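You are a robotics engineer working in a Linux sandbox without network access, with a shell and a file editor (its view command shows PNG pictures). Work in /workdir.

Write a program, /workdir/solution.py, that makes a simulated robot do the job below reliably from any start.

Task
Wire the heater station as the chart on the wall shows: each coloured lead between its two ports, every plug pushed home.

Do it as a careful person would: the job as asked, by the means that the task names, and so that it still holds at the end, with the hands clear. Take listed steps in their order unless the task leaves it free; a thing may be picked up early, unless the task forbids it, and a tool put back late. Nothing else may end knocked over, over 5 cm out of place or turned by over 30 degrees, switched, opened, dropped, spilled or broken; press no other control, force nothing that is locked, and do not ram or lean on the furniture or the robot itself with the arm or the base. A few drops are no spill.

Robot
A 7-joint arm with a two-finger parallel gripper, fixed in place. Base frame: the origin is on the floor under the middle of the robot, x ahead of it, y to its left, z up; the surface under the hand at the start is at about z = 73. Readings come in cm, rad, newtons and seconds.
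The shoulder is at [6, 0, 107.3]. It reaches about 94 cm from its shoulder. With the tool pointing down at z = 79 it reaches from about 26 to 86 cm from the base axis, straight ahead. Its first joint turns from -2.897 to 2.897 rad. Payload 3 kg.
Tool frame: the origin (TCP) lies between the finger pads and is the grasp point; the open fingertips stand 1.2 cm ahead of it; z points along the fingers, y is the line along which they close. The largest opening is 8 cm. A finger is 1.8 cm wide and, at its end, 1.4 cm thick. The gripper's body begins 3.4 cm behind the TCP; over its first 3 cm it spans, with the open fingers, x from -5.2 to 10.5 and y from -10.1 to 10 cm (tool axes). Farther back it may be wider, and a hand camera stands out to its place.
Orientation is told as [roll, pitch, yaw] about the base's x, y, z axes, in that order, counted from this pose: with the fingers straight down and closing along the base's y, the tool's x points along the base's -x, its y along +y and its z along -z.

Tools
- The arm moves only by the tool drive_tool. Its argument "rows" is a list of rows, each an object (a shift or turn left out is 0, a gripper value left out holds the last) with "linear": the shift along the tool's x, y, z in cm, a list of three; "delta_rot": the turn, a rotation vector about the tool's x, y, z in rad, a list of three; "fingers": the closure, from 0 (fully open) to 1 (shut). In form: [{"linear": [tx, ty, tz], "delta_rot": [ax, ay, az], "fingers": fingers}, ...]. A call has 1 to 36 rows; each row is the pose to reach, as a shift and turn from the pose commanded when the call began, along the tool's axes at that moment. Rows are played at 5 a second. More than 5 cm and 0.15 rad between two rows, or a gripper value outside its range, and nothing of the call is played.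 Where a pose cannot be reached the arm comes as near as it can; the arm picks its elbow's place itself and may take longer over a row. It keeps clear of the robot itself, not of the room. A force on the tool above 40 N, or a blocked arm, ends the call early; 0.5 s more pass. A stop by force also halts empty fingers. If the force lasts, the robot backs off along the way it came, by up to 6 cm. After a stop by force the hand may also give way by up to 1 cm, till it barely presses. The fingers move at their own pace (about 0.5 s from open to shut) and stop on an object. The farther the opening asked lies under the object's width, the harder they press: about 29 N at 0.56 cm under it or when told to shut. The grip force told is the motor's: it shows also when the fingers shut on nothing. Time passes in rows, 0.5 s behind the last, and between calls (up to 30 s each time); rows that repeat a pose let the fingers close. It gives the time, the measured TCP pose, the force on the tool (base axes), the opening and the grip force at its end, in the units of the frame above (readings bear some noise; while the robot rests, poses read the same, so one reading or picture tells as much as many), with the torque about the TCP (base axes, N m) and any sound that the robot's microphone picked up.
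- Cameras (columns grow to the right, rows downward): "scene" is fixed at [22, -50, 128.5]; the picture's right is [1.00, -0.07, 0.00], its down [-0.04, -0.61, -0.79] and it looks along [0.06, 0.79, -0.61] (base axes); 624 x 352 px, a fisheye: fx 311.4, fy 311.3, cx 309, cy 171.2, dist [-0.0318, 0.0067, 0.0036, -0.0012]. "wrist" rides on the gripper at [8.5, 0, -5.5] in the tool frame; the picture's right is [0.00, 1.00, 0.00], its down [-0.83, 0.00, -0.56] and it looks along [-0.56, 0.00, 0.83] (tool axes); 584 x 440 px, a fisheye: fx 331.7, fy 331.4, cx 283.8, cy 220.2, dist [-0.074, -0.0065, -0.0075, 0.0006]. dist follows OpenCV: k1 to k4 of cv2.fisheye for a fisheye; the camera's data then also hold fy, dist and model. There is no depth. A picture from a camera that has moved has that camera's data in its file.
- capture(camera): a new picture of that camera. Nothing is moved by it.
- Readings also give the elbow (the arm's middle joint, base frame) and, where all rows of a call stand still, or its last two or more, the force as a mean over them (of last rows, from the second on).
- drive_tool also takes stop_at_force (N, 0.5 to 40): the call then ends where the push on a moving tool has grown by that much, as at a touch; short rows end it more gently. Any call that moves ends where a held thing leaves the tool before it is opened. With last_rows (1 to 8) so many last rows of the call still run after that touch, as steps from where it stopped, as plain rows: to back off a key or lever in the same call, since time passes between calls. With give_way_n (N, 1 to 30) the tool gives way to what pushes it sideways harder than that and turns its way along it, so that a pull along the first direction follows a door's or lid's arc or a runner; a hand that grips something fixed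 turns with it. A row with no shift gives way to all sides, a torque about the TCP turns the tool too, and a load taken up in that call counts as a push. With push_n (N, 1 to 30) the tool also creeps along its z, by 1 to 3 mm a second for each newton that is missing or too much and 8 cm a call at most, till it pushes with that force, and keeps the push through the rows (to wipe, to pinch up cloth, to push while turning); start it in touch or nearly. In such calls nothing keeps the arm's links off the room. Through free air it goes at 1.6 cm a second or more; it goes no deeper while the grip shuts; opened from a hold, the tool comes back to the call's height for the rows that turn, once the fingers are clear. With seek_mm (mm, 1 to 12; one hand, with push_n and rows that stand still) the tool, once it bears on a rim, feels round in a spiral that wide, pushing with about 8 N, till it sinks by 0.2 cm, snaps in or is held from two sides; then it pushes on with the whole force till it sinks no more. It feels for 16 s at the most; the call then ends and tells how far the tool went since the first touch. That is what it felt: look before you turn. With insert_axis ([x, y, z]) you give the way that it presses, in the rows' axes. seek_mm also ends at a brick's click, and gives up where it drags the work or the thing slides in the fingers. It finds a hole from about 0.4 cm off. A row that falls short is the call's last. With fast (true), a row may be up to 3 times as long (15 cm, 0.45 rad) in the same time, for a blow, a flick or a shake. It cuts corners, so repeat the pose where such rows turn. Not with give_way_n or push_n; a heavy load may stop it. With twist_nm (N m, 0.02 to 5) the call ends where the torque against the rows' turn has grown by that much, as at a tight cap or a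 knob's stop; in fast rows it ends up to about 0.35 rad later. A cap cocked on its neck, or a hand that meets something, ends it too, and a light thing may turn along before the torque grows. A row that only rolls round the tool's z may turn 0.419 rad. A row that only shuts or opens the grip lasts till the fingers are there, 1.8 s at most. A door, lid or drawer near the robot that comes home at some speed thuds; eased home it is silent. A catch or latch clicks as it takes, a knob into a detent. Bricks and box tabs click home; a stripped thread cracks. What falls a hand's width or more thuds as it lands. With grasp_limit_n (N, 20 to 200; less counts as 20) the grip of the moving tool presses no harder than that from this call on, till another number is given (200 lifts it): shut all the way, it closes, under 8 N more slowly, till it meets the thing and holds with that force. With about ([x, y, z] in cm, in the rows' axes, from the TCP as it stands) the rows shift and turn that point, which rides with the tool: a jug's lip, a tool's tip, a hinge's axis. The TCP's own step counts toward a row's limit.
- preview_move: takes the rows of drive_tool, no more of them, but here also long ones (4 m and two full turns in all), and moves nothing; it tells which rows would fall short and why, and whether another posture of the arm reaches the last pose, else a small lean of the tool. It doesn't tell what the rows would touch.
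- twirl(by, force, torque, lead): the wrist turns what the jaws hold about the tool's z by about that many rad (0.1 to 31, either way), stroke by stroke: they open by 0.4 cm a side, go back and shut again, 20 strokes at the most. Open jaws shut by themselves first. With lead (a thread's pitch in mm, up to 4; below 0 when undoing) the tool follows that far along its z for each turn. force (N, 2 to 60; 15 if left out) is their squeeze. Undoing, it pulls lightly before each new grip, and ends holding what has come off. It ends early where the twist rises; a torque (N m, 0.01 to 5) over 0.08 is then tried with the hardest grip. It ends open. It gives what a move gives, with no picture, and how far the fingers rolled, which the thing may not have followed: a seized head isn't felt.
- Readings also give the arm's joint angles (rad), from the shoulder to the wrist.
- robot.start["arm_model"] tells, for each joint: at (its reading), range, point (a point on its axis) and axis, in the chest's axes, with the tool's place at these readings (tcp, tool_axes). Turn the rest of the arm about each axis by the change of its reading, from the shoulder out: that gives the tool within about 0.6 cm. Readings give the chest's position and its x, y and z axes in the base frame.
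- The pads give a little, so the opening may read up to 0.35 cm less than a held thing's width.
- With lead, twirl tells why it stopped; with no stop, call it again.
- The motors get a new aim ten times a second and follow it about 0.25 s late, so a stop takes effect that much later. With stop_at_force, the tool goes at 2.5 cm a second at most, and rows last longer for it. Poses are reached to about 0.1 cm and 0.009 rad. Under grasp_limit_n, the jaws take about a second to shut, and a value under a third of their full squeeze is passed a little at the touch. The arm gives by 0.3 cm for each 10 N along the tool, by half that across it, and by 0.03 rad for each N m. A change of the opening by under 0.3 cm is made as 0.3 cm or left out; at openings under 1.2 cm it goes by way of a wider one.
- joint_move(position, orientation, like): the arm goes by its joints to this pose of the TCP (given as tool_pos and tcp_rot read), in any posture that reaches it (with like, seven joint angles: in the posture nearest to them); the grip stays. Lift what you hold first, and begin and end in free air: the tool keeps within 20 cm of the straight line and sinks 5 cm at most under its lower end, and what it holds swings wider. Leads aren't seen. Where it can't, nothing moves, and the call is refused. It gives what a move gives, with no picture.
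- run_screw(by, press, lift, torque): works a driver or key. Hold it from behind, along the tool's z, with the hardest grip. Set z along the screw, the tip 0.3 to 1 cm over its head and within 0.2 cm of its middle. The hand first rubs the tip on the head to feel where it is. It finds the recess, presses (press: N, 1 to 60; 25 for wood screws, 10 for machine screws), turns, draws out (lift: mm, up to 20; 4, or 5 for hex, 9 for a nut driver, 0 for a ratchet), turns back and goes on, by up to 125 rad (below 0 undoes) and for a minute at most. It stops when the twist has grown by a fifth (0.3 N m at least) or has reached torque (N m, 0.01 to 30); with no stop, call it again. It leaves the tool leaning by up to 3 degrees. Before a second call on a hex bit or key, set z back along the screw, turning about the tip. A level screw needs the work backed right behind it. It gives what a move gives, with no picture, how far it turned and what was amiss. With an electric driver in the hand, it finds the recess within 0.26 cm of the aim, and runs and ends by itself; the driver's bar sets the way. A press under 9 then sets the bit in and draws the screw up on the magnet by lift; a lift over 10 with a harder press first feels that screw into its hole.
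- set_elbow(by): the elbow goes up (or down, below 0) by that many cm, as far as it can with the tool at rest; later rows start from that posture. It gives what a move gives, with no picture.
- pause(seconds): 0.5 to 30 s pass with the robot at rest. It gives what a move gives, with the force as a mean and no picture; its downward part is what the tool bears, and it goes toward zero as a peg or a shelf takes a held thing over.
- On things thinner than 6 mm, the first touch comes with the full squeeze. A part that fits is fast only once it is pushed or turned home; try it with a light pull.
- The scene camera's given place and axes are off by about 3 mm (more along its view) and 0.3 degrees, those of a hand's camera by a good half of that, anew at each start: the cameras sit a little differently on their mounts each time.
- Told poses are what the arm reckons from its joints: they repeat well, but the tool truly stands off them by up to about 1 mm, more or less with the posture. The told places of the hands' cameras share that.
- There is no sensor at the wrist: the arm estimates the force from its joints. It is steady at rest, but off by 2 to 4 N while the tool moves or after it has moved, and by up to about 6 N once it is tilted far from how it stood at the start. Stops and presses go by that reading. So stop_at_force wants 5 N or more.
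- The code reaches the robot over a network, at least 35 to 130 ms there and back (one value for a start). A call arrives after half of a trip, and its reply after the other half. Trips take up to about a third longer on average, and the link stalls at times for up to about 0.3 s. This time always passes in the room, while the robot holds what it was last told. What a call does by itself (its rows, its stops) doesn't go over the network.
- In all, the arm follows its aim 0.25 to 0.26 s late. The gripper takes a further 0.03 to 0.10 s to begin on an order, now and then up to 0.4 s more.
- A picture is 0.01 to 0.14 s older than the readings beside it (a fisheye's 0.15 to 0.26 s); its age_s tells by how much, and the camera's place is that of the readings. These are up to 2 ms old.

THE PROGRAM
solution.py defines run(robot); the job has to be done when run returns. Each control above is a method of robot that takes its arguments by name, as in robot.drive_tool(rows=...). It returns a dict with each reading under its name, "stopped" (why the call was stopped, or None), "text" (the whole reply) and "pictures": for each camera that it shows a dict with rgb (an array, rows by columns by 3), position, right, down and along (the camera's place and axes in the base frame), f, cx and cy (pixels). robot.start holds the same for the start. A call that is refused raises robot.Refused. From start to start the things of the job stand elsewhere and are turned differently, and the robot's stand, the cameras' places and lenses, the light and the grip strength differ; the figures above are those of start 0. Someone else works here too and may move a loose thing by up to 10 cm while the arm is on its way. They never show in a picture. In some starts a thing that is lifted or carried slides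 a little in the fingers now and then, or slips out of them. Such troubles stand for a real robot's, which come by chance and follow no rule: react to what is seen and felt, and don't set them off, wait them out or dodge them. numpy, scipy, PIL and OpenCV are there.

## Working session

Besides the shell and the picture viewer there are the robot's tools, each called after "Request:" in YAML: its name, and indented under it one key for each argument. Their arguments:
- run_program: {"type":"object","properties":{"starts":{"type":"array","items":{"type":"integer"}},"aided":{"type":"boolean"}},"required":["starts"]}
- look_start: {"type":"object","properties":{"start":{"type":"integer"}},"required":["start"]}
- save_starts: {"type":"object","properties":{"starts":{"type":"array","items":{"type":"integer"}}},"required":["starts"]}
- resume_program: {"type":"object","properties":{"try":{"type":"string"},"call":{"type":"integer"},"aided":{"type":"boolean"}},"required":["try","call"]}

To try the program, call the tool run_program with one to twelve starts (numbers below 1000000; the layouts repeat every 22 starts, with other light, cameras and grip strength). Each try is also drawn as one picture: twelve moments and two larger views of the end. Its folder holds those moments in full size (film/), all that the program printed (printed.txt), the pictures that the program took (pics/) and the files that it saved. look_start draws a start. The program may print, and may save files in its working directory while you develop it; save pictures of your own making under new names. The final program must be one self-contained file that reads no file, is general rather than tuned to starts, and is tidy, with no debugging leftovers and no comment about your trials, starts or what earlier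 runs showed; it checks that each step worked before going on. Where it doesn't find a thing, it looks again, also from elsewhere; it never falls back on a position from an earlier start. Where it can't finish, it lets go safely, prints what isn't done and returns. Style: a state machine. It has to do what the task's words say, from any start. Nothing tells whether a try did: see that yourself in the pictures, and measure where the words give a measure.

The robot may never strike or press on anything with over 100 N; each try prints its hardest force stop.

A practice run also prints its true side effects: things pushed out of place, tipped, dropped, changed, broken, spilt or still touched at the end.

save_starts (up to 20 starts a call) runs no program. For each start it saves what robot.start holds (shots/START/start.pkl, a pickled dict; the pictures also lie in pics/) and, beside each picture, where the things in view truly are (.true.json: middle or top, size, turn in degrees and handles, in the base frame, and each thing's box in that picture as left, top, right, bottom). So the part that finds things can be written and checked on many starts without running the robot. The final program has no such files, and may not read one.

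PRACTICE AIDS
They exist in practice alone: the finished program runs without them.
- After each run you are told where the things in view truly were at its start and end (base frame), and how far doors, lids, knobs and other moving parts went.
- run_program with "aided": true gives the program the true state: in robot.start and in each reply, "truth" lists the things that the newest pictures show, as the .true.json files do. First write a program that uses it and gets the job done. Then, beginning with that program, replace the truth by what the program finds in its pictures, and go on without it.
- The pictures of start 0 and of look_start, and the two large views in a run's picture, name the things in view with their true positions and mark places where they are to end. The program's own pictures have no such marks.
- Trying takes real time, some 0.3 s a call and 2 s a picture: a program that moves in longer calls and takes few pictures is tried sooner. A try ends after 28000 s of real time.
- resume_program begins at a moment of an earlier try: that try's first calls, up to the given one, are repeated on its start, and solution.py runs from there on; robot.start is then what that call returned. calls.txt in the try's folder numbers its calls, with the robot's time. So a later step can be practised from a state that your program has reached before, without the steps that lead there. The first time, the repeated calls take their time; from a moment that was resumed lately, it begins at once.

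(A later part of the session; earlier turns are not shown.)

```bash
cd /workdir/dev; sed -n 1,520p p2_job.py
```

```text
# ---------------------------------------------------------------- the arm

class Stopped(Exception):
    """A move did not reach its end."""


def bearing(points):
    return np.arctan2(points[..., 1], points[..., 0])


def swivel(points, headings):
    """How far the wrist is turned from the middle of its range at these headings."""
    return wrap(headings - bearing(points) - SWIVEL_MIDDLE)


def reach_at(height):
    """About how far out the hand gets at this height above the bench."""
    return np.sqrt(EASY_STRETCH ** 2 - (TABLE + height + WRIST_BACK - SHOULDER[2]) ** 2) + WRIST_ASIDE


@dataclass
class Pose:
    """The TCP's place, the way the hand faces, how far the fingers lean that way, and its roll."""
    place: np.ndarray
    heading: float
    tilt: float = TILT
    roll: float = 0.0

    @property
    def axes(self):
        return Rotation.from_euler("ZXY", [self.heading, self.roll, -self.tilt]).as_matrix() @ DOWNWARD

    @property
    def values(self):
        """The pose as numbers, with the heading unwrapped to the wrist's range."""
        heading = bearing(self.place) + SWIVEL_MIDDLE + swivel(self.place, self.heading)
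        return np.r_[self.place, heading, self.tilt, self.roll]

    @property
    def stretch(self):
        """The distance from the shoulder to the wrist."""
        along, span = self.axes[:, 2], self.place - SHOULDER
        return np.hypot(span @ along - WRIST_BACK, np.linalg.norm(np.cross(span, along)) - WRIST_ASIDE)

    @property
    def cramp(self):
        """How awkward the pose is for the wrist, 0 to 1: the fingers lean outward close to the robot."""
        return ramp(distance(self.place, 0), 54, 44) * ramp(np.cos(self.heading - bearing(self.place)), 0.4, 0.85)

    def moved(self, shift):
        return replace(self, place=self.place + shift)

    def at_height(self, height):
        return self.moved((TABLE + height - self.place[2]) * UP)

    def in_reach(self):
        return (abs(swivel(self.place, self.heading)) < SWIVEL_RANGE
                and distance(self.place, 0) > 31 and self.stretch < MAX_STRETCH)

    def drawn_in(self):
        """The pose, brought so far towards the robot that the arm reaches it with ease."""
        pose = self
        while pose.stretch > EASY_STRETCH and distance(pose.place, 0) > 40:
            pose = pose.moved(-direction(bearing(pose.place)))
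        return pose


class Arm:
    """Moves to poses in the base frame and keeps the latest reading."""

    def __init__(self, robot):
        self.robot, self.reading = robot, robot.start
        self.closed = self.clicked = False

    @property
    def place(self):
        return np.array(self.reading["tool_pos"], float)

    @property
    def axes(self):
        return Rotation.from_euler("xyz", self.reading["tcp_rot"]).as_matrix() @ DOWNWARD

    @property
    def pose(self):
        heading, roll, lean = Rotation.from_matrix(self.axes @ DOWNWARD).as_euler("ZXY")
        return Pose(self.place, heading, -lean, roll)

    @property
    def width(self):
        return self.reading["grip_width"]

    @property
    def holding(self):
        return self.closed and self.width > EMPTY_WIDTH

    @property
    def flipping(self):
        """Whether the wrist is about to turn over, or has; straight moves would then run it into its stops."""
        *_, roll, bend, _ = self.reading["joint angles"]
        return abs(roll) > 1.6 or (bend < 0 and abs(roll) > 0.5)

    @property
    def overturned(self):
        """Whether the shoulder has turned over; the told poses are then off by some millimetres."""
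        return abs(self.reading["joint angles"][2]) > 1.3

    def path(self, poses, step, turn):
        """The way through these poses in short even steps."""
        path, last = [], self.pose.values
        for pose in poses:
            change = pose.values - last
            count = int(max(np.linalg.norm(change[:3]) / step, np.linalg.norm(change[3:]) / turn)) + 1
            path += [last + change * (k + 1) / count for k in range(count)]
            last = path[-1]
        return [Pose(values[:3], *values[3:]) for values in path]

    def rows(self, path):
        """The path in the tool's axes; the rotation vectors run on past half a turn."""
        back, last, rows = self.axes.T, np.array([0.0, 0.0, 0.0, 1.0]), []
        for pose in path:
            turn = Rotation.from_matrix(back @ pose.axes).as_quat()
            last = turn * np.copysign(1, turn @ last)
            size = np.linalg.norm(last[:3]) + 1e-12
            rows.append({"linear": (back @ (pose.place - self.place)).tolist(),
                         "delta_rot": (last[:3] * 2 * np.arctan2(size, last[3]) / size).tolist()})
        return rows

    def drive(self, rows, **options):
        self.reading = self.robot.drive_tool(rows=rows, **options)
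        self.clicked |= any(word in str(self.reading.get("heard")) for word in ("snap", "click"))
        return not self.reading["stopped"]

    def can_follow(self, *poses):
        rows = self.rows(self.path(poses, 25.0, 0.6))
        return "would fall short" not in self.robot.preview_move(rows=rows[:MAX_ROWS])["text"]

    def move(self, *poses, step=4.0, turn=0.12, **options):
        path = self.path(poses, step, turn)
        while path:
            part = list(takewhile(lambda pose: abs(pose.heading - path[0].heading) < 2.6, path[:MAX_ROWS]))
            path = path[len(part):]
            if not self.drive(self.rows(part), **options):
                raise Stopped(self.reading["stopped"])
        if np.linalg.norm(self.place - poses[-1].place) > 2.0:
            raise Stopped("the arm fell short of its aim")

    def nudge(self, shift):
        """Shift the tool a little, and return the force on it once it rests."""
        shift = self.axes.T @ shift
        self.drive([{"linear": (part * shift).tolist()} for part in (0.5, 1, 1, 1)])
        return np.array(self.reading.get("mean force", self.reading["force"]), float)

    def open(self, opening):
        self.closed = False
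        self.drive([{"fingers": 1 - opening / FULL_OPENING}] * 3)

    def close(self):
        self.closed = True
        self.drive([{"fingers": 1.0}] * 4)

    def raise_elbow(self, always=False):
        """Bring a sagging elbow back up, before it drifts to where joints run out."""
        _, lean, roll, *_ = self.reading["joint angles"]
        if always or (lean > 0.2 and abs(roll) > 0.2):
            with suppress(self.robot.Refused):
                self.robot.set_elbow(by=20.0)
                self.reading = self.robot.pause(seconds=0.5)

    def swing_to(self, pose):
        """Go to a pose by the joints, into the arm's usual posture; needs free air."""
        like = EASY_POSTURE.copy()
        like[0], like[6] = bearing(pose.place), bearing(pose.place) - pose.values[3]
        turn = Rotation.from_matrix(pose.axes @ DOWNWARD).as_euler("xyz")
        with suppress(self.robot.Refused):
            self.reading = self.robot.joint_move(position=pose.place.tolist(), orientation=turn.tolist(),
                                                 like=like.tolist())

    def unwind(self):
        """Bring the arm back into its upright plane if it has drifted from it."""
        if (np.abs(self.reading["joint angles"])[[2, 4]] > [0.4, 1.3]).any():
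            self.swing_to(self.pose)
        if self.overturned:
            self.raise_elbow(always=True)
            self.swing_to(self.pose)

    def glide(self, *poses):
        """Come down gently from high up; an overturned shoulder is turned back on the way."""
        for stage in self.path(poses[:1], 6.0, 1.0):
            if self.overturned and stage.place[2] > TABLE + 22:
                self.move(stage, step=1.6)
                self.unwind()
        self.move(*poses, step=1.6, turn=0.08)


# ---------------------------------------------------------------- choosing holds and places

def usual_grip(pitch):
    """Where the barrel's middle lies in the tool frame after a good grasp."""
    return GRIP_SETBACK * barrel_axis(pitch) + 0.8 * barrel_axis(pitch + np.pi / 2)


@dataclass
class Station:
    """The ports from left to right, the colour wanted in each, and those that are filled."""
    face: Face
    ports: list
    colours: tuple = ()
    filled: set = field(default_factory=set)
    snapped: set = field(default_factory=set)

    @property
    def half(self):
        return self.face.side(self.ports[0])

    def ports_of(self, colour):
        return [index for index, wanted in enumerate(self.colours) if wanted == colour]

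    def is_due(self, colour, loose):
        """Whether this lead's turn has come: inner leads go first, the supply lead last."""
        left, right = self.ports_of(colour)
        return not any(colour == SUPPLY_COLOUR or left < min(self.ports_of(other)) < max(self.ports_of(other)) < right
                       and other != SUPPLY_COLOUR for other in loose if other != colour)

    def open_ports(self, colour):
        return [index for index in self.ports_of(colour) if index not in self.filled]

    def home_gap(self, index):
        return SNAPPED_GAP if index in self.snapped else HOME_GAP

    def clear(self, index):
        self.filled.discard(index)
        self.snapped.discard(index)

    def anchor(self, colour):
        """The port that this lead is tied to, if any."""
        return next((self.ports[index] for index in self.ports_of(colour) if index in self.filled), None)

    def drop(self, colour):
        """How far this lead hangs down from the hand, judged by the span it is cut for."""
        return distance(*(self.ports[index] for index in self.ports_of(colour))) + SPARE_LENGTH

    def lift(self, colour):
        """How high the hand goes to make this lead hang free."""
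        return min(self.drop(colour) + 3, MAX_LIFT)

    def safe_depth(self, colour):
        """How far from the face this lead may hang; a long one slides far towards the edge as it lands."""
        return EDGE_DEPTH + 5 - self.drop(colour) / 2

    def edge_risk(self, colour, points):
        return ramp(self.face.depth(points) - self.safe_depth(colour), 0, 10) ** 2

    def hoisting_spot(self, colour, point):
        """The spot near this point over which a lead can be lifted, within reach and off the edge."""
        point = point * min(HOIST_RADIUS / distance(point, 0), 1)
        ahead = max(point[0], self.face.at(0, self.safe_depth(colour) - HANG_OFFSET / 2, 0)[0])
        aside = np.sqrt(max(HOIST_RADIUS ** 2 - ahead ** 2, 0))
        return np.array([ahead, np.clip(point[1], -aside, aside), TABLE])

    def plug_in_pose(self, index, gap, centre, pitch):
        """The pose that puts a held barrel on a port's axis, so far off the face.

        For a far port the hand rolls round that axis, towards the robot.
        """
        port, normal = self.ports[index], self.face.normal
        for roll in np.copysign(np.linspace(0, MAX_ROLL, 9), port[1]):
            pose = Pose(port - BARREL / 2 * normal, self.face.heading, pitch, roll)
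            pose = pose.moved(-pose.axes @ centre)
            if pose.stretch < EASY_STRETCH:
                break
        return pose.moved(-gap * normal)

    def tilt_for(self, index):
        """How far the fingers have to lean on a plug to reach this port with it."""
        stretch = self.plug_in_pose(index, 0, usual_grip(TILT), TILT).stretch
        return TILT if stretch < EASY_STRETCH else MAX_TILT

    def room(self, pose):
        """The hand's least distance from the units, the seated plugs and the bench's ends."""
        points = pose.place + HAND @ pose.axes.T
        sides, depths = self.face.side(points), self.face.depth(points)
        for index in self.filled:
            depths = depths - (BARREL + 2 * RELIEF) * (np.abs(sides - self.face.side(self.ports[index])) < 2.5)
        return min(depths.min(), self.half + BENCH_MARGIN - np.abs(sides).max())

    def handy(self, points, depth):
        """Whether plugs could be picked up at these points, so far from the face at least."""
        depths = self.face.depth(points)
        return ((depths > depth) & (depths < WORK_DEPTH) & (distance(points, 0) > 37)
                & (np.abs(self.face.side(points)) < self.half + BENCH_MARGIN - 11))


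@dataclass
class Hold:
    """A way to take a lead: by a plug, or by the cord so far from a plug."""
    colour: str
    pose: Pose
    plug: Plug = None
    forward: bool = True
    away: float = 0.0
    opening: float = GRIP_OPENING
    cost: float = 0.0

    @property
    def ready(self):
        """Whether the plug would point ahead, so that it can be plugged in."""
        return self.plug is not None and self.forward

    def resembles(self, other, within=2.0):
        return (distance(self.pose.place, other.pose.place) < within
                and abs(wrap(self.pose.heading - other.pose.heading)) < 0.6)


def plug_pose(plug, forward, tilt):
    """The pose that takes this plug; the fingers follow its slope part of the way."""
    height = max(plug.centre[2] - TABLE - RADIUS[plug.colour] - 0.15, 0) + PLUG_GRIP_HEIGHT
    place = plug.centre - GRIP_SETBACK * plug.axis * forward
    tilt = min(tilt + np.clip(0.5 * plug.pitch, -0.08, 0.08) * forward, MAX_TILT)
    return Pose(place, plug.heading + np.pi * (not forward), tilt).at_height(height)


class Bench:
    """The loose leads as a plan shows them; margin is the room that the fingers are to have."""

    def __init__(self, plan, station, margin):
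        self.plan, self.station, self.margin = plan, station, margin
        self.plugs = {}
        for colour in COLOURS:
            seated = [station.ports[index] for index in station.ports_of(colour) if index in station.filled]
            found = [plug for plug in plan.plugs(colour) if all(distance(plug.centre, port) > 5 for port in seated)]
            self.plugs[colour] = found[:2 - len(seated)]
            for plug in self.plugs[colour] if colour != "white" else ():
                plan.erase("white", plug.pin)
        self.spots = {colour: plan.spots(colour) for colour in COLOURS}

    def crowds(self, colour, wired):
        """Whether this lead lies where the loop of another one would bury it."""
        station, face = self.station, self.station.face
        left, right = (face.side(station.ports[index]) for index in station.ports_of(wired))

        def count(points, depth):
            sides = face.side(points)
            return ((face.depth(points) < depth) & (sides < left + 8) & (sides > right - 8)).sum()

        centres = np.reshape([plug.centre for plug in self.plugs[colour]], (-1, 3))
        return count(centres, LOOP_DEPTH + 5) > 0 or count(self.spots[colour], LOOP_DEPTH - 3) > 60

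    def covers(self, upper, lower):
        """Whether one lead lies across another in several places."""
        if min(len(self.spots[upper]), len(self.spots[lower])) == 0 or upper == lower:
            return False
        crossings = self.plan.crossings(upper, lower)
        return crossings > 1 and crossings > self.plan.crossings(lower, upper)

    def touches(self, colour, other):
        """Whether this lead comes close to the other one."""
        spots = self.spots[colour]
        return colour != other and len(spots) > 0 and self.plan.at(self.plan.clearance([other]), spots).min() < 2.5

    def hems_in(self, colour, other):
        """Whether this lead, or a pin of it, lies close to a plug of the other one."""
        points = np.concatenate([self.spots[colour]] + [plug.pin for plug in self.plugs[colour]])
        return colour != other and any((distance(points, plug.centre) < 3.5).any() for plug in self.plugs[other])

    def overhangs(self, colour):
        """Whether an end of this lead runs out so near the bench's edge that it might slide off."""
        face, limit = self.station.face, EDGE_DEPTH - 7
        safe = [plug for plug in self.plugs[colour] if face.depth(plug.centre) < limit]
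        return len(safe) < 2 and (face.depth(self.spots[colour]) > limit).sum() > 20

    def finger_room(self, hold):
        """The fingers' least distance from all that they are not meant to close on."""
        pose, plug = hold.pose, hold.plug
        frame = np.array([direction(pose.heading), direction(pose.heading + np.pi / 2)])
        bodies = [other.body for plugs in self.plugs.values() for other in plugs if other is not plug]
        foreign = np.concatenate([self.spots[c] for c in COLOURS if c != hold.colour] + bodies)
        if plug is not None:
            foreign = foreign[distance(foreign[:, None], plug.pin).min(1) > 0.6]
        ahead, across = np.abs((foreign - pose.place) @ frame.T - [0.4, 0]).T
        room = np.maximum(ahead - 0.9, across - hold.opening / 2 - FINGER).min(initial=3.0)
        ahead, across = np.abs((self.spots[hold.colour] - pose.place) @ frame.T - [0.4, 0]).T
        beside = np.abs(across - (hold.opening + FINGER) / 2) - FINGER / 2
        outside = across > (RADIUS[hold.colour] + 0.7 if plug else hold.opening / 2 - 0.1)
        return min(room, np.maximum(ahead - 0.9, beside)[outside].min(initial=3.0))

    def rated(self, hold):
        """The hold with its best opening and its cost, or None if the hand has no room for it."""
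        room = self.station.room(hold.pose)
        if (room < 1.2 or not hold.pose.in_reach()) and hold.pose.tilt < MAX_TILT:
            return self.rated(replace(hold, pose=replace(hold.pose, tilt=MAX_TILT), cost=hold.cost + 1))
        turn = abs(swivel(hold.pose.place, hold.pose.heading))
        if room < 0.5 + min(self.margin, 0) / 3 or turn > SWIVEL_RANGE - 0.2 * self.margin or not hold.pose.in_reach():
            return None
        cost = hold.cost + 2 * ramp(room, 3, 0) + 3 * ramp(turn, 2.1, SWIVEL_RANGE) + 3 * hold.pose.cramp
        narrow = 2 * (RADIUS[hold.colour] if hold.plug else CORD_RADIUS + 0.05) + NARROW_PLAY
        options = []
        for opening, extra in ((GRIP_OPENING, 0.0), (narrow, 0.9)):
            fingers = self.finger_room(replace(hold, opening=opening))
            if fingers >= self.margin:
                options.append(replace(hold, opening=opening, cost=cost + extra + 6 * ramp(fingers, 1.2, -1.2)))
        return min(options, key=lambda option: option.cost, default=None)

    def plug_holds(self, colour):
        tilt = self.station.tilt_for(self.station.open_ports(colour)[-1])
        holds = [self.rated(Hold(colour, plug_pose(plug, forward, tilt), plug, forward, cost=3.0 * (not forward)))
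                 for plug in self.plugs[colour] for forward in (True, False)]
        return sorted(filter(None, holds), key=lambda hold: hold.cost)

    def cord_holds(self, colour):
        """Holds on the cord; those near a plug come first, as they unfold the lead."""
        holds, anchor = [], self.station.anchor(colour)
        for point, along in zip(*self.plan.cord(colour)):
            plug = min(self.plugs[colour], key=lambda p: distance(p.centre, point), default=None)
            if plug is not None:
                away, onward = distance(plug.centre, point), plug.centre - point
            elif anchor is not None:
                away, onward = max(self.station.drop(colour) - 4 - distance(anchor, point), 0), point - anchor
            else:
                away, onward = 12.0, np.zeros(3)
            if anchor is not None and self.station.face.depth(point) < 10 and away >= 12:
                continue
            for skew, flip in product(np.linspace(-0.66, 0.66, 7), (0.0, np.pi)):
                ahead = direction(along + skew + flip)
                pose = Pose(point + CORD_SETBACK * ahead, along + skew + flip).at_height(CORD_GRIP_HEIGHT)
                cost = 10 + (0.25 if anchor is None else 0.6) * abs(away - 6) + 3 * abs(skew)
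                holds.append(self.rated(Hold(colour, pose, None, onward @ ahead >= 0, away, cost=cost)))
        return sorted(filter(None, holds), key=lambda hold: hold.cost)

    def crowding(self, colour, points, reach):
        """How much other leads, and above all their plugs, are in the way at each point."""
        others = [other for other in COLOURS if other != colour]
        crowding = ramp(self.plan.at(self.plan.clearance(others), points), reach, 0) ** 2
        for plug in (plug for other in others for plug in self.plugs[other]):
            half = PIN[plug.colour] / 2
            crowding = crowding + ramp(distance(points, plug.centre + half * plug.axis) - half / 2, reach, 2)
        return crowding

    def lane(self, colour, leftward):
        """The start and the end of a free strip to lay this lead on; its hanging end lands at the start."""
        station, face, length = self.station, self.station.face, self.station.drop(colour)
        side, depth, heading = (v.ravel() for v in np.meshgrid(
            np.arange(-50, 50, 2.5), np.arange(FRONT_DEPTH, WORK_DEPTH, 1.5), np.radians(np.arange(60, 121, 6))))
        steps = np.linspace(-0.5, 0.5, 25)[:, None] * (length if leftward else -length)
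        lanes = face.at(side, depth, 0)[:, None] + steps * direction(heading + face.heading)[:, None]
        crowding = self.crowding(colour, lanes, 7.0)
        middle = face.side(np.mean([station.ports[index] for index in station.ports_of(colour)], axis=0))
        hanging = lanes[:, 0] * np.minimum(reach_at(station.lift(colour)) / distance(lanes[:, :1], 0), 1)
        cost = (crowding.mean(1) + 0.5 * crowding[:, [0, 1, 2, -3, -2, -1]].mean(1)
                + 5 * (~station.handy(lanes, FRONT_DEPTH)).mean(1) + 0.002 * np.abs(side - middle)
                + 0.15 * ramp(face.depth(lanes), EASY_DEPTH, WORK_DEPTH).mean(1) + station.edge_risk(colour, hanging))
        return lanes[np.argmin(cost)][[0, -1]]

    def landing(self, colour, port, reach, short=0.0):
        """A spot so far from a port for the loose plug, and its heading from the port.

        The bench is to be free round it, where the plug may come to lie so much short of it.
        """
        headings = self.station.face.heading + np.radians(np.arange(110, 221, 3))
        steps = np.r_[np.linspace(0.5, 0.8, 5) * reach, reach - short + np.linspace(-4, 4, 5)]
        lines = np.r_[port[:2], TABLE] + steps[:, None] * direction(headings)[:, None]
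        turns = np.abs(swivel(lines[:, -3], headings))
        crowding = self.crowding(colour, lines, 6.0 + short)
        cost = (0.3 * crowding.mean(1) + crowding[:, -5:].mean(1) + ramp(turns, 1.7, 2.9)
                + 5 * (~self.station.handy(lines[:, -4:], min(FRONT_DEPTH, 0.55 * reach))).mean(1)
                + 0.6 * ramp(self.station.face.depth(lines[:, -3]), EASY_DEPTH, WORK_DEPTH)
                + 0.1 * np.abs(headings - np.radians(150)) + self.station.edge_risk(colour, lines[:, -3]))
        best = headings[np.argmin(cost)]
        return np.r_[port[:2], TABLE] + reach * direction(best), best


# ---------------------------------------------------------------- the job

class State(Enum):
    CALIBRATE = auto()
    FIND_PORTS = auto()
    READ_CHART = auto()
    SURVEY = auto()
    GRASP = auto()
    LAY_ASIDE = auto()
    CARRY = auto()
    AIM = auto()
    PUSH = auto()
    RELEASE = auto()
    CHECK_PORT = auto()
    INSPECT = auto()
    RECOVER = auto()
    FINISH = auto()
    DONE = auto()


class Job:
    """The state machine; each state is the method of its name and returns the next state."""

    def __init__(self, robot):
        self.robot, self.arm = robot, Arm(robot)
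        self.shift, self.balance = np.zeros(3), np.ones(3)
        self.station = self.bench = self.hold = None
        self.port = None            # index of the port that is being filled
        self.grip = None            # the held barrel's middle in the tool frame, and its pitch
        self.tries = Counter()
        self.tail = None            # where the rest of the held lead lies
        self.failed = []            # holds that did not work
        self.idle = 0               # surveys in a row that found nothing to pick up

    def run(self):
        state = State.CALIBRATE
        while state is not State.DONE:
            try:
                state = getattr(self, state.name.lower())()
            except (Stopped, self.robot.Refused) as trouble:
                print(f"{state.name} was cut short: {trouble}")
                state = State.RECOVER if self.again("trouble", MAX_TROUBLES) else State.FINISH

    def again(self, what, limit):
        """Count one more try at something, and tell whether it is within the limit."""
        self.tries[what] += 1
        return self.tries[what] <= limit
```

```bash
cd /workdir/dev; sed -n 520,980p p2_job.py
```

```text
    def look(self, *poses):
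        if poses:
            self.arm.move(*poses, *poses[-1:] * 3)
            self.arm.raise_elbow()
        picture = self.robot.capture(camera="wrist")["pictures"]["wrist"]
        return View(picture, self.shift, self.balance, self.arm.width)

    def before(self, side, depth, height, tilt=TILT):
        """The pose that faces the units from this place."""
        face = self.station.face
        return Pose(face.at(side, depth, height), face.heading, tilt)

    def rise(self):
        """Lift the hand well off the bench, and turn a flipping wrist back in free air."""
        arm = self.arm
        with suppress(Stopped):
            arm.move(arm.pose.at_height(max(arm.place[2] - TABLE, CLEAR_HEIGHT)), step=3.0)
        if arm.flipping and self.station is not None:
            face = self.station.face
            free = replace(arm.pose, place=face.at(face.side(arm.place), np.clip(face.depth(arm.place), 22, 32),
                                                   max(arm.place[2] - TABLE, 22)))
            if face.depth(arm.place) < 18:
                with suppress(Stopped):
                    arm.move(free, stop_at_force=GUARD)
            arm.swing_to(replace(free, tilt=0.0, roll=0.0))

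    def calibrate(self):
        """Find the hand camera's true place and its colour cast."""
        self.arm.open(FULL_OPENING)
        views = [self.look(Pose(np.array([54.0, y, TABLE + 31]), 0.0, SURVEY_TILT)) for y in (-15, 0, 15)]
        self.shift = np.median([camera_shift(view) for view in views], axis=0)
        x, y = np.meshgrid(np.arange(40.0, 62), np.arange(-25.0, 25))
        colours, free = views[1].warp(np.stack([x, y, np.full_like(x, TABLE)], -1))
        grey = np.median(colours[free], axis=0)
        self.balance = grey / grey.mean()
        return State.FIND_PORTS

    def find_ports(self):
        """Find the line of the units from above, then their ports from close by."""
        if not self.again("ports", 4):
            return State.FINISH
        offset = LOOK_OFFSETS[self.tries["ports"] - 1]
        found = find_foot_line([self.look(Pose(np.array([54.0 - offset, y + offset, TABLE + 31]), 0.0, SURVEY_TILT))
                                for y in (28, 0, -28)])
        if found is None:
            return State.FIND_PORTS
        face, half = found
        poses = [Pose(face.at(side + offset, 8 + abs(offset) / 2, 13), face.heading)
                 for side in np.linspace(-max(half, 36), max(half, 36), 9)]
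        face, ports = locate_ports([self.look(pose) for pose in poses], face)
        self.arm.move(Pose(face.at(half, 22, 30), face.heading))
        if len(ports) != PORT_COUNT:
            return State.FIND_PORTS
        self.station = Station(face, ports)
        return State.READ_CHART

    def read_chart(self):
        """Read the chart until two views agree."""
        readings = Counter()
        for offset, tilt in product(LOOK_OFFSETS, (0.65, 0.8)):
            view = self.look(self.before(offset, 13 + abs(offset) / 2, 34, tilt))
            colours = read_chart(view, self.station.face)
            readings[colours] += 1
            if colours and readings[colours] == 2:
                self.station.colours = colours
                print("The chart shows, from left to right:", ", ".join(colours))
                return State.SURVEY
        return State.FINISH

    def look_over_bench(self):
        """A plan of the whole bench; after fruitless surveys from elsewhere, and less choosy."""
        station, face, arm = self.station, self.station.face, self.arm
        offset = LOOK_OFFSETS[self.idle % len(LOOK_OFFSETS)]
        self.rise()
        arm.raise_elbow()
        sides = np.linspace(-1.1, 1.1, 4) * station.half * np.copysign(1, -face.side(arm.place)) + 2 * offset
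        poses = [self.before(side, 28 + offset, 32, SURVEY_TILT) for side in sides]
        arm.move(poses[0])
        arm.open(FULL_OPENING)
        views = [self.look(), self.look(poses[1])]
        arm.unwind()
        views += [self.look(pose) for pose in poses[2:]]
        reach = station.half + BENCH_MARGIN
        corners = face.at([-reach, reach, -reach, reach], [0, 0, WORK_DEPTH + 10, WORK_DEPTH + 10], 0)
        margin = 0.25 - 0.4 * max(self.idle - 1, 0)
        return Bench(Plan(views, corners.min(0), corners.max(0), 0.1, face), station, margin)

    def approach(self, pose):
        """The way from above the bench to a pose that overlooks this one."""
        face, above = self.station.face, pose.moved(HOVER * UP)
        side = np.clip(face.side(pose.place), -self.station.half - 5, self.station.half + 5)
        return Pose(face.at(side, max(face.depth(pose.place), 18), 27), pose.heading), above

    def best_hold(self, holds):
        """The cheapest of these holds that has not failed too often and that the arm can get to."""
        def failures(hold):
            return sum(hold.resembles(old) for old in self.failed)

        previews = 0
        for hold in sorted(holds, key=lambda hold: hold.cost + 2 * failures(hold)):
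            if failures(hold) < 2 + self.idle // 3 and previews < 12:
                previews += 1
                if self.arm.can_follow(*self.approach(hold.pose), hold.pose):
                    return hold
                self.failed += [hold] * 2
        return None

    def choose(self, loose):
        """The next hold, and whether it is for plugging in rather than for laying aside."""
        bench, station = self.bench, self.station
        tied = [c for c in loose if station.anchor(c) is not None]
        due = tied or [c for c in loose if station.is_due(c, loose)]
        covering = {c: [other for other in loose if other not in tied and bench.covers(other, c)] for c in loose}
        blocking = {c: [other for other in loose if other != c and self.tries[other, "aside"] < 2 and not tied
                        and (other in covering[c] or bench.crowds(other, c))] for c in due}

        def to_wire(colours):
            return self.best_hold([hold for c in colours for hold in bench.plug_holds(c) if hold.ready])

        def to_move(colours):
            colours = {c for c in colours if self.tries[c, "aside"] < 12}
            colours |= {c for lower in colours for c in covering[lower] if self.tries[c, "aside"] < 3}
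            holds = []
            for colour in sorted(colours):
                options = bench.plug_holds(colour) + bench.cord_holds(colour)
                wirable = colour in due and any(hold.ready for hold in options)
                extra = (12 * len(covering[colour]) + 4 * self.tries[colour, "aside"] + 20 * wirable
                         - 14 * (colour in tied))
                holds += [replace(hold, cost=hold.cost + extra) for hold in options]
            return self.best_hold(holds)

        seen = [c for c in due if bench.plugs[c] or self.idle]
        steps = ((to_move, [c for c in loose if c not in tied and bench.overhangs(c) and self.tries[c, "aside"] < 5]),
                 (to_wire, [c for c in due if not blocking[c]]),
                 (to_move, sum(blocking.values(), [])),
                 (to_wire, due),
                 (to_move, seen + [c for c in loose if any(bench.hems_in(c, other) for other in tied)]),
                 (to_move, [c for c in loose if self.idle and any(bench.touches(c, other) for other in due)]),
                 (to_wire, [c for c in loose if self.idle > 4 and c != SUPPLY_COLOUR]))
        for find, colours in steps:
            hold = find(colours)
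            if hold is not None:
                return hold, find is to_wire
        return None, False

    def survey(self):
        """Look over the bench and choose what to pick up, and for what."""
        loose = [colour for colour in COLOURS if self.station.open_ports(colour)]
        if not loose or self.idle >= MAX_IDLE_SURVEYS or not self.again("surveys", MAX_SURVEYS):
            return State.INSPECT
        self.port, self.bench = None, self.look_over_bench()
        self.hold, wiring = self.choose(loose)
        if self.hold is None:
            self.idle += 1
            return State.SURVEY
        if wiring:
            self.port = self.station.open_ports(self.hold.colour)[-1]
        self.tail = np.median(np.vstack([self.bench.spots[self.hold.colour], self.hold.pose.place]), axis=0)
        return State.GRASP

    def look_closer(self):
        """A view from above the chosen hold, and the best hold that it shows there, if any."""
        hold = self.hold
        high, above = self.approach(hold.pose)
        self.arm.move(high)
        self.arm.unwind()
        view = self.look(above)
        plan = Plan([view], hold.pose.place - 11, hold.pose.place + 11, 0.06, self.station.face,
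                    RADIUS[hold.colour] if hold.plug else CORD_RADIUS)
        near = Bench(plan, self.station, self.bench.margin - 0.35)
        holds, within = (near.plug_holds, 2.0) if hold.plug else (near.cord_holds, 4.0)
        return view, next((new for new in holds(hold.colour) if hold.resembles(new, within)), None)

    def measure_plug(self, hold, upper):
        """The hold, corrected by the plug's outline from above and from right over it."""
        close = hold.pose.moved(3.5 * UP)
        self.arm.move(close, stop_at_force=GUARD)
        for views in ([upper, self.look(close)], [upper]):
            plug, share = fit_lying_plug(views, hold.plug)
            shift = plug.centre - hold.plug.centre
            if share > LYING_SHARE and distance(shift, 0) < 1.0 and shift[2] > -0.2:
                return replace(hold, pose=plug_pose(plug, hold.forward, hold.pose.tilt), plug=plug)
        return hold

    def measure_cord(self, hold, upper):
        """The hold, raised to where a second view shows the cord if it arches off the bench."""
        pose = hold.pose
        aside = max((self.arm.pose.moved(shift * direction(pose.heading + np.pi / 2)) for shift in (4, -4)),
                    key=lambda other: (other.in_reach(), self.station.room(other)))
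        seeming = pose.moved(-CORD_SETBACK * direction(pose.heading)).at_height(CORD_RADIUS).place
        shift = true_cord_point(upper, self.look(aside), hold.colour, seeming) - seeming
        if shift[2] > 0.6:
            pose = pose.moved(shift - min(shift[2], 0.9) * UP)
        self.arm.move(pose.moved(3.5 * UP), stop_at_force=GUARD)
        return replace(hold, pose=pose, forward=self.hold.forward, away=self.hold.away)

    def sink_to(self, pose):
        """Go down to a pose at the bench, the last bit by feel; tell how far above it the hand stays."""
        arm = self.arm
        arm.move(pose.moved(1.6 * UP), step=0.5, stop_at_force=GUARD)
        rest = arm.nudge(np.zeros(3))
        for height in (1.2, 0.8, 0.5, 0.2, 0.0):
            push = (arm.nudge(pose.place + height * UP - arm.place) - rest)[2]
            if push > 6:
                arm.nudge(0.02 * push * UP)
                break
        return arm.place[2] - pose.place[2]

    def grasp(self):
        """Close on the chosen plug or cord, and check the width."""
        arm = self.arm
        self.failed.append(self.hold)
        view, hold = self.look_closer()
        if hold is None:
            print(f"The {self.hold.colour} lead is not as it was seen from above.")
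            return State.SURVEY
        arm.open(hold.opening)
        self.hold = hold = (self.measure_plug if hold.plug else self.measure_cord)(hold, view)
        if self.sink_to(hold.pose) > 0.45:
            print(f"Something is in the way of the fingers at the {hold.colour} lead.")
            return State.SURVEY
        arm.close()
        if not (self.has_plug() if hold.plug else EMPTY_WIDTH < arm.width < 0.9):
            print(f"The fingers missed the {hold.colour} lead.")
            arm.open(hold.opening)
            return State.SURVEY
        self.failed.pop()
        self.idle = 0
        if self.port is None:
            return State.LAY_ASIDE
        self.grip = arm.axes.T @ (hold.plug.centre - arm.place) * [1, 0, 1], hold.pose.tilt - hold.plug.pitch
        return State.CARRY

    def has_plug(self):
        return -0.35 < self.arm.width - 2 * RADIUS[self.hold.colour] < 0.1

    def hoist(self, goal):
        """Lift the held lead until it hangs free, and bring it over a goal."""
        arm, start = self.arm, self.arm.pose
        middle = self.station.hoisting_spot(self.hold.colour, (start.place + self.tail) / 2)
        heading = bearing(middle) + SWIVEL_MIDDLE + 0.7 * swivel(start.place, start.heading)
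        clear = start.moved(6 * UP - 2 * self.station.face.normal)
        full = self.station.lift(self.hold.colour)
        ways = [[pose.at_height(full - less).drawn_in() for pose in (Pose(middle, heading), goal)]
                for less in (0, 5, 10)]
        top, there = next((way for way in ways if arm.can_follow(clear, *way)), ways[1])
        arm.move(clear, top, stop_at_force=GUARD)
        arm.move(there, step=1.6, turn=0.08)
        arm.unwind()

    def lift_tied(self, anchor):
        """Lift the loose end of a tied lead off the bench, giving it slack."""
        start = self.arm.pose
        slack = (anchor - start.place) * ramp(distance(anchor, start.place), 18, 30) * 0.1
        return start.moved(6 * UP + slack * [1, 1, 0] - self.station.face.normal)

    def lay_aside(self):
        """Lay the held lead out straight where it can be picked up by its plugs."""
        arm, hold = self.arm, self.hold
        anchor, turn = self.station.anchor(hold.colour), np.pi * (not hold.forward)
        self.port = None
        self.tries[hold.colour, "aside"] += 1
        if anchor is None:
            start, end = self.bench.lane(hold.colour, hold.forward)
            way = bearing(end - start)
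            self.hoist(Pose(start + HANG_OFFSET * direction(way), way + turn))
            down = Pose(end, way + turn)
            arm.glide(down.at_height(6))
        else:
            slack = 7 + 1.2 * hold.away + 4 * (self.tries[hold.colour, "tied"] % 3)
            self.tries[hold.colour, "tied"] += 1
            reach, beyond = max(self.station.drop(hold.colour) - slack, 16), min(hold.away, 8)
            spot, way = self.bench.landing(hold.colour, anchor, reach + beyond)
            down = Pose(spot - beyond * direction(way), way + turn)
            near = down.moved(-6 * direction(way)).at_height(12)
            arm.move(self.lift_tied(anchor), near, down.at_height(6), stop_at_force=GUARD)
        self.put_down(down)
        arm.move(arm.pose.moved(3 * UP), step=1.0)
        arm.open(FULL_OPENING)
        return State.SURVEY

    def put_down(self, pose):
        with suppress(Stopped):
            self.arm.move(pose.at_height(PLUG_GRIP_HEIGHT + 0.7), step=0.4, stop_at_force=GUARD)
        self.arm.open(GRIP_OPENING)

    def carry(self):
        """Bring the held plug before its port; a loose other end is laid on a free spot."""
        arm, station, face = self.arm, self.station, self.station.face
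        colour, port = self.hold.colour, self.station.ports[self.port]
        anchor = station.anchor(colour)

        def passing(heading):
            turn = abs(Pose(port, heading).values[3] - face.heading)
            return Pose(face.at(face.side(port), 9 + 4.2 * turn, 10 + turn), heading)

        if anchor is None:
            spot, way = self.bench.landing(colour, port, station.drop(colour) - 4, short=5.0)
            self.hoist(Pose(spot - HANG_OFFSET * direction(way), way + np.pi))
            self.tail = (spot + port) / 2
            arm.glide(passing(way + np.pi), passing(face.heading))
        else:
            heading = bearing(port) + SWIVEL_MIDDLE + np.clip(
                arm.pose.values[3] - bearing(port) - SWIVEL_MIDDLE, -2.3, 2.3)
            arm.move(self.lift_tied(anchor), passing(heading), passing(face.heading), stop_at_force=GUARD)
        arm.raise_elbow()
        self.tries["aims"] = 0
        return State.AIM

    def plug_in_pose(self, gap):
        return self.station.plug_in_pose(self.port, gap, *self.grip)

    def gap(self):
        """How far the held barrel is off the face."""
        return self.station.face.depth(self.arm.place + self.arm.axes @ self.grip[0]) - BARREL / 2

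    def aim(self):
        """Measure how the plug sits in the fingers, and line it up with the port."""
        arm, colour = self.arm, self.hold.colour
        if not self.has_plug() or not self.again("aims", 3):
            return State.RECOVER
        self.grip = self.grip[0], np.clip(self.grip[1], *PITCH_RANGE)
        arm.move(self.plug_in_pose(PIN[colour] + 1.5 + 0.7 * self.tries["aims"]), stop_at_force=GUARD)
        centre, pitch, share = fit_held_plug(self.look(), colour, *self.grip)
        if share < HELD_SHARE:
            return State.AIM
        if abs(pitch - self.grip[1]) < 0.04:
            turned, pitch = pitch, (pitch + self.grip[1]) / 2
            centre = centre + BARREL / 2 * (barrel_axis(pitch) - barrel_axis(turned))
        ahead, lower = centre @ barrel_axis(pitch), centre @ barrel_axis(pitch + np.pi / 2)
        self.grip = centre * [1, 0, 1], np.clip(pitch, *PITCH_RANGE)
        firm = -0.05 < ahead < 1.6 and lower < 1.45
        if not (firm and abs(self.grip[1] - pitch) < 0.03 and self.plug_in_pose(0).in_reach()):
            print(f"The {colour} plug sits badly in the fingers.")
            return State.RECOVER
        arm.move(self.plug_in_pose(PIN[colour] + 1.0), step=0.5)
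        arm.move(self.plug_in_pose(PIN[colour] + 0.5))
        return State.PUSH

    def push(self):
        """Push the plug in step by step until it snaps home; feel for the hole if it meets the rim."""
        arm, normal, pin = self.arm, self.station.face.normal, PIN[self.hold.colour]
        rest, push, sought = arm.nudge(np.zeros(3)), 0.0, False
        arm.clicked = False
        for _ in range(MAX_PUSH_STEPS):
            if (arm.clicked and push > SEAT_FORCE) or self.gap() < -0.7 or not self.has_plug():
                break
            if push > RIM_FORCE and self.gap() > pin - 0.35:
                if sought:
                    break
                sought = True
                arm.drive([{"linear": [0, 0, 0]}] * 3, push_n=15, seek_mm=5, insert_axis=(arm.axes.T @ normal).tolist())
            force = rest - arm.nudge(np.clip((PUSH_FORCE + 2 - push) / 80, 0.08, 0.3) * normal)
            push = force @ normal
            if (arm.reading["stopped"] or np.linalg.norm(force) > PUSH_FORCE
                    or np.linalg.norm(force - push * normal) > SIDE_FORCE):
                break
        if arm.clicked or self.gap() < 0.3 or not self.has_plug():
            arm.nudge(-0.012 * max(push, 0) * normal)
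            return State.RELEASE
        print(f"The {self.hold.colour} plug did not enter its port.")
        arm.move(arm.pose.moved((self.gap() - pin - 2) * normal), step=0.5)
        return State.AIM

    def release(self):
        """Let go of the plug and rise clear of it."""
        arm = self.arm
        arm.open(GRIP_OPENING)
        arm.move(arm.pose.moved(5 * UP - 0.7 * self.station.face.normal), step=1.0)
        return State.CHECK_PORT

    def seated_gap(self, index):
        """How far the plug in this port stands off the face, or None if none is seen there."""
        station, gaps = self.station, []
        port, colour = station.ports[index], station.colours[index]
        for side, depth in ((0, 3.5), (1.5, 6), (-1.5, 5)):
            view = self.look(self.before(station.face.side(port) + side, depth, 13))
            gap, share = fit_seated_plug(view, colour, port, station.face)
            if share > SEATED_SHARE:
                gaps.append(gap)
                if np.median(gaps) < 0.7 * station.home_gap(index):
                    break
        return np.median(gaps) if gaps else None

    def check_port(self):
        """See that the plug is home; if it stands proud, take it again for another push."""
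        arm, station = self.arm, self.station
        colour = station.colours[self.port]
        if arm.clicked:
            station.snapped.add(self.port)
        gap = None if arm.clicked and arm.overturned else self.seated_gap(self.port)
        if gap is None and not arm.clicked:
            print(f"No {colour} plug is in port {self.port + 1}.")
            station.clear(self.port)
            return State.SURVEY
        station.filled.add(self.port)
        pushed = self.port in station.snapped or self.tries["push", self.port] > 0
        if gap is None or (gap < station.home_gap(self.port) and pushed) or not self.again(("push", self.port), 3):
            return State.SURVEY
        arm.open(GRIP_OPENING)
        tilt = station.tilt_for(self.port)
        self.grip = usual_grip(tilt), tilt
        self.hold = Hold(colour, self.plug_in_pose(gap))
        arm.move(self.hold.pose.moved(5 * UP))
        arm.move(self.hold.pose, step=0.4, stop_at_force=GUARD)
        arm.close()
        return State.PUSH

    def inspect(self):
        """Look at every plug once more, since later work may have pulled at it."""
        for index in sorted(self.station.filled):
            gap = self.seated_gap(index)
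            if gap is not None and gap < self.station.home_gap(index):
                continue
            if self.again(("inspect", index), 2):
                self.port, self.arm.clicked = index, False
                return State.CHECK_PORT
            self.station.clear(index)
        return State.FINISH

    def recover(self):
        """After any trouble: set down what is held, get clear, and look afresh."""
        arm = self.arm
        if arm.holding and self.port is not None and self.station.face.depth(arm.place) < 3 + PIN[self.hold.colour] - 1:
            return State.RELEASE
        if arm.holding and arm.flipping:
            self.rise()
        if arm.holding and self.port is not None:
            return State.LAY_ASIDE
        self.let_go()
        if self.station is None:
            return State.FIND_PORTS
        return State.SURVEY if self.station.colours else State.READ_CHART

    def let_go(self):
        """Set down whatever is held and rise from the bench."""
        arm = self.arm
        if arm.holding:
            self.put_down(arm.pose)
        arm.open(max(arm.width, GRIP_OPENING))
        self.rise()

    def finish(self):
        """Bring the hand clear and say what is not done."""
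        with suppress(Stopped, self.robot.Refused):
            self.let_go()
            self.arm.move(Pose(np.array(self.robot.start["tool_pos"]), 0.0, 0.0))
        if self.station is None:
            print("Not done: the ports were not found, so nothing is wired.")
        elif not self.station.colours:
            print("Not done: the chart could not be read, so nothing is wired.")
        else:
            missing = [f"the {colour} plug is not home in port {index + 1} from the left"
                       for index, colour in enumerate(self.station.colours) if index not in self.station.filled]
            print("Not done: " + "; ".join(missing) + "." if missing else "All leads are wired as the chart shows.")
        return State.DONE


def run(robot):
    Job(robot).run()
```

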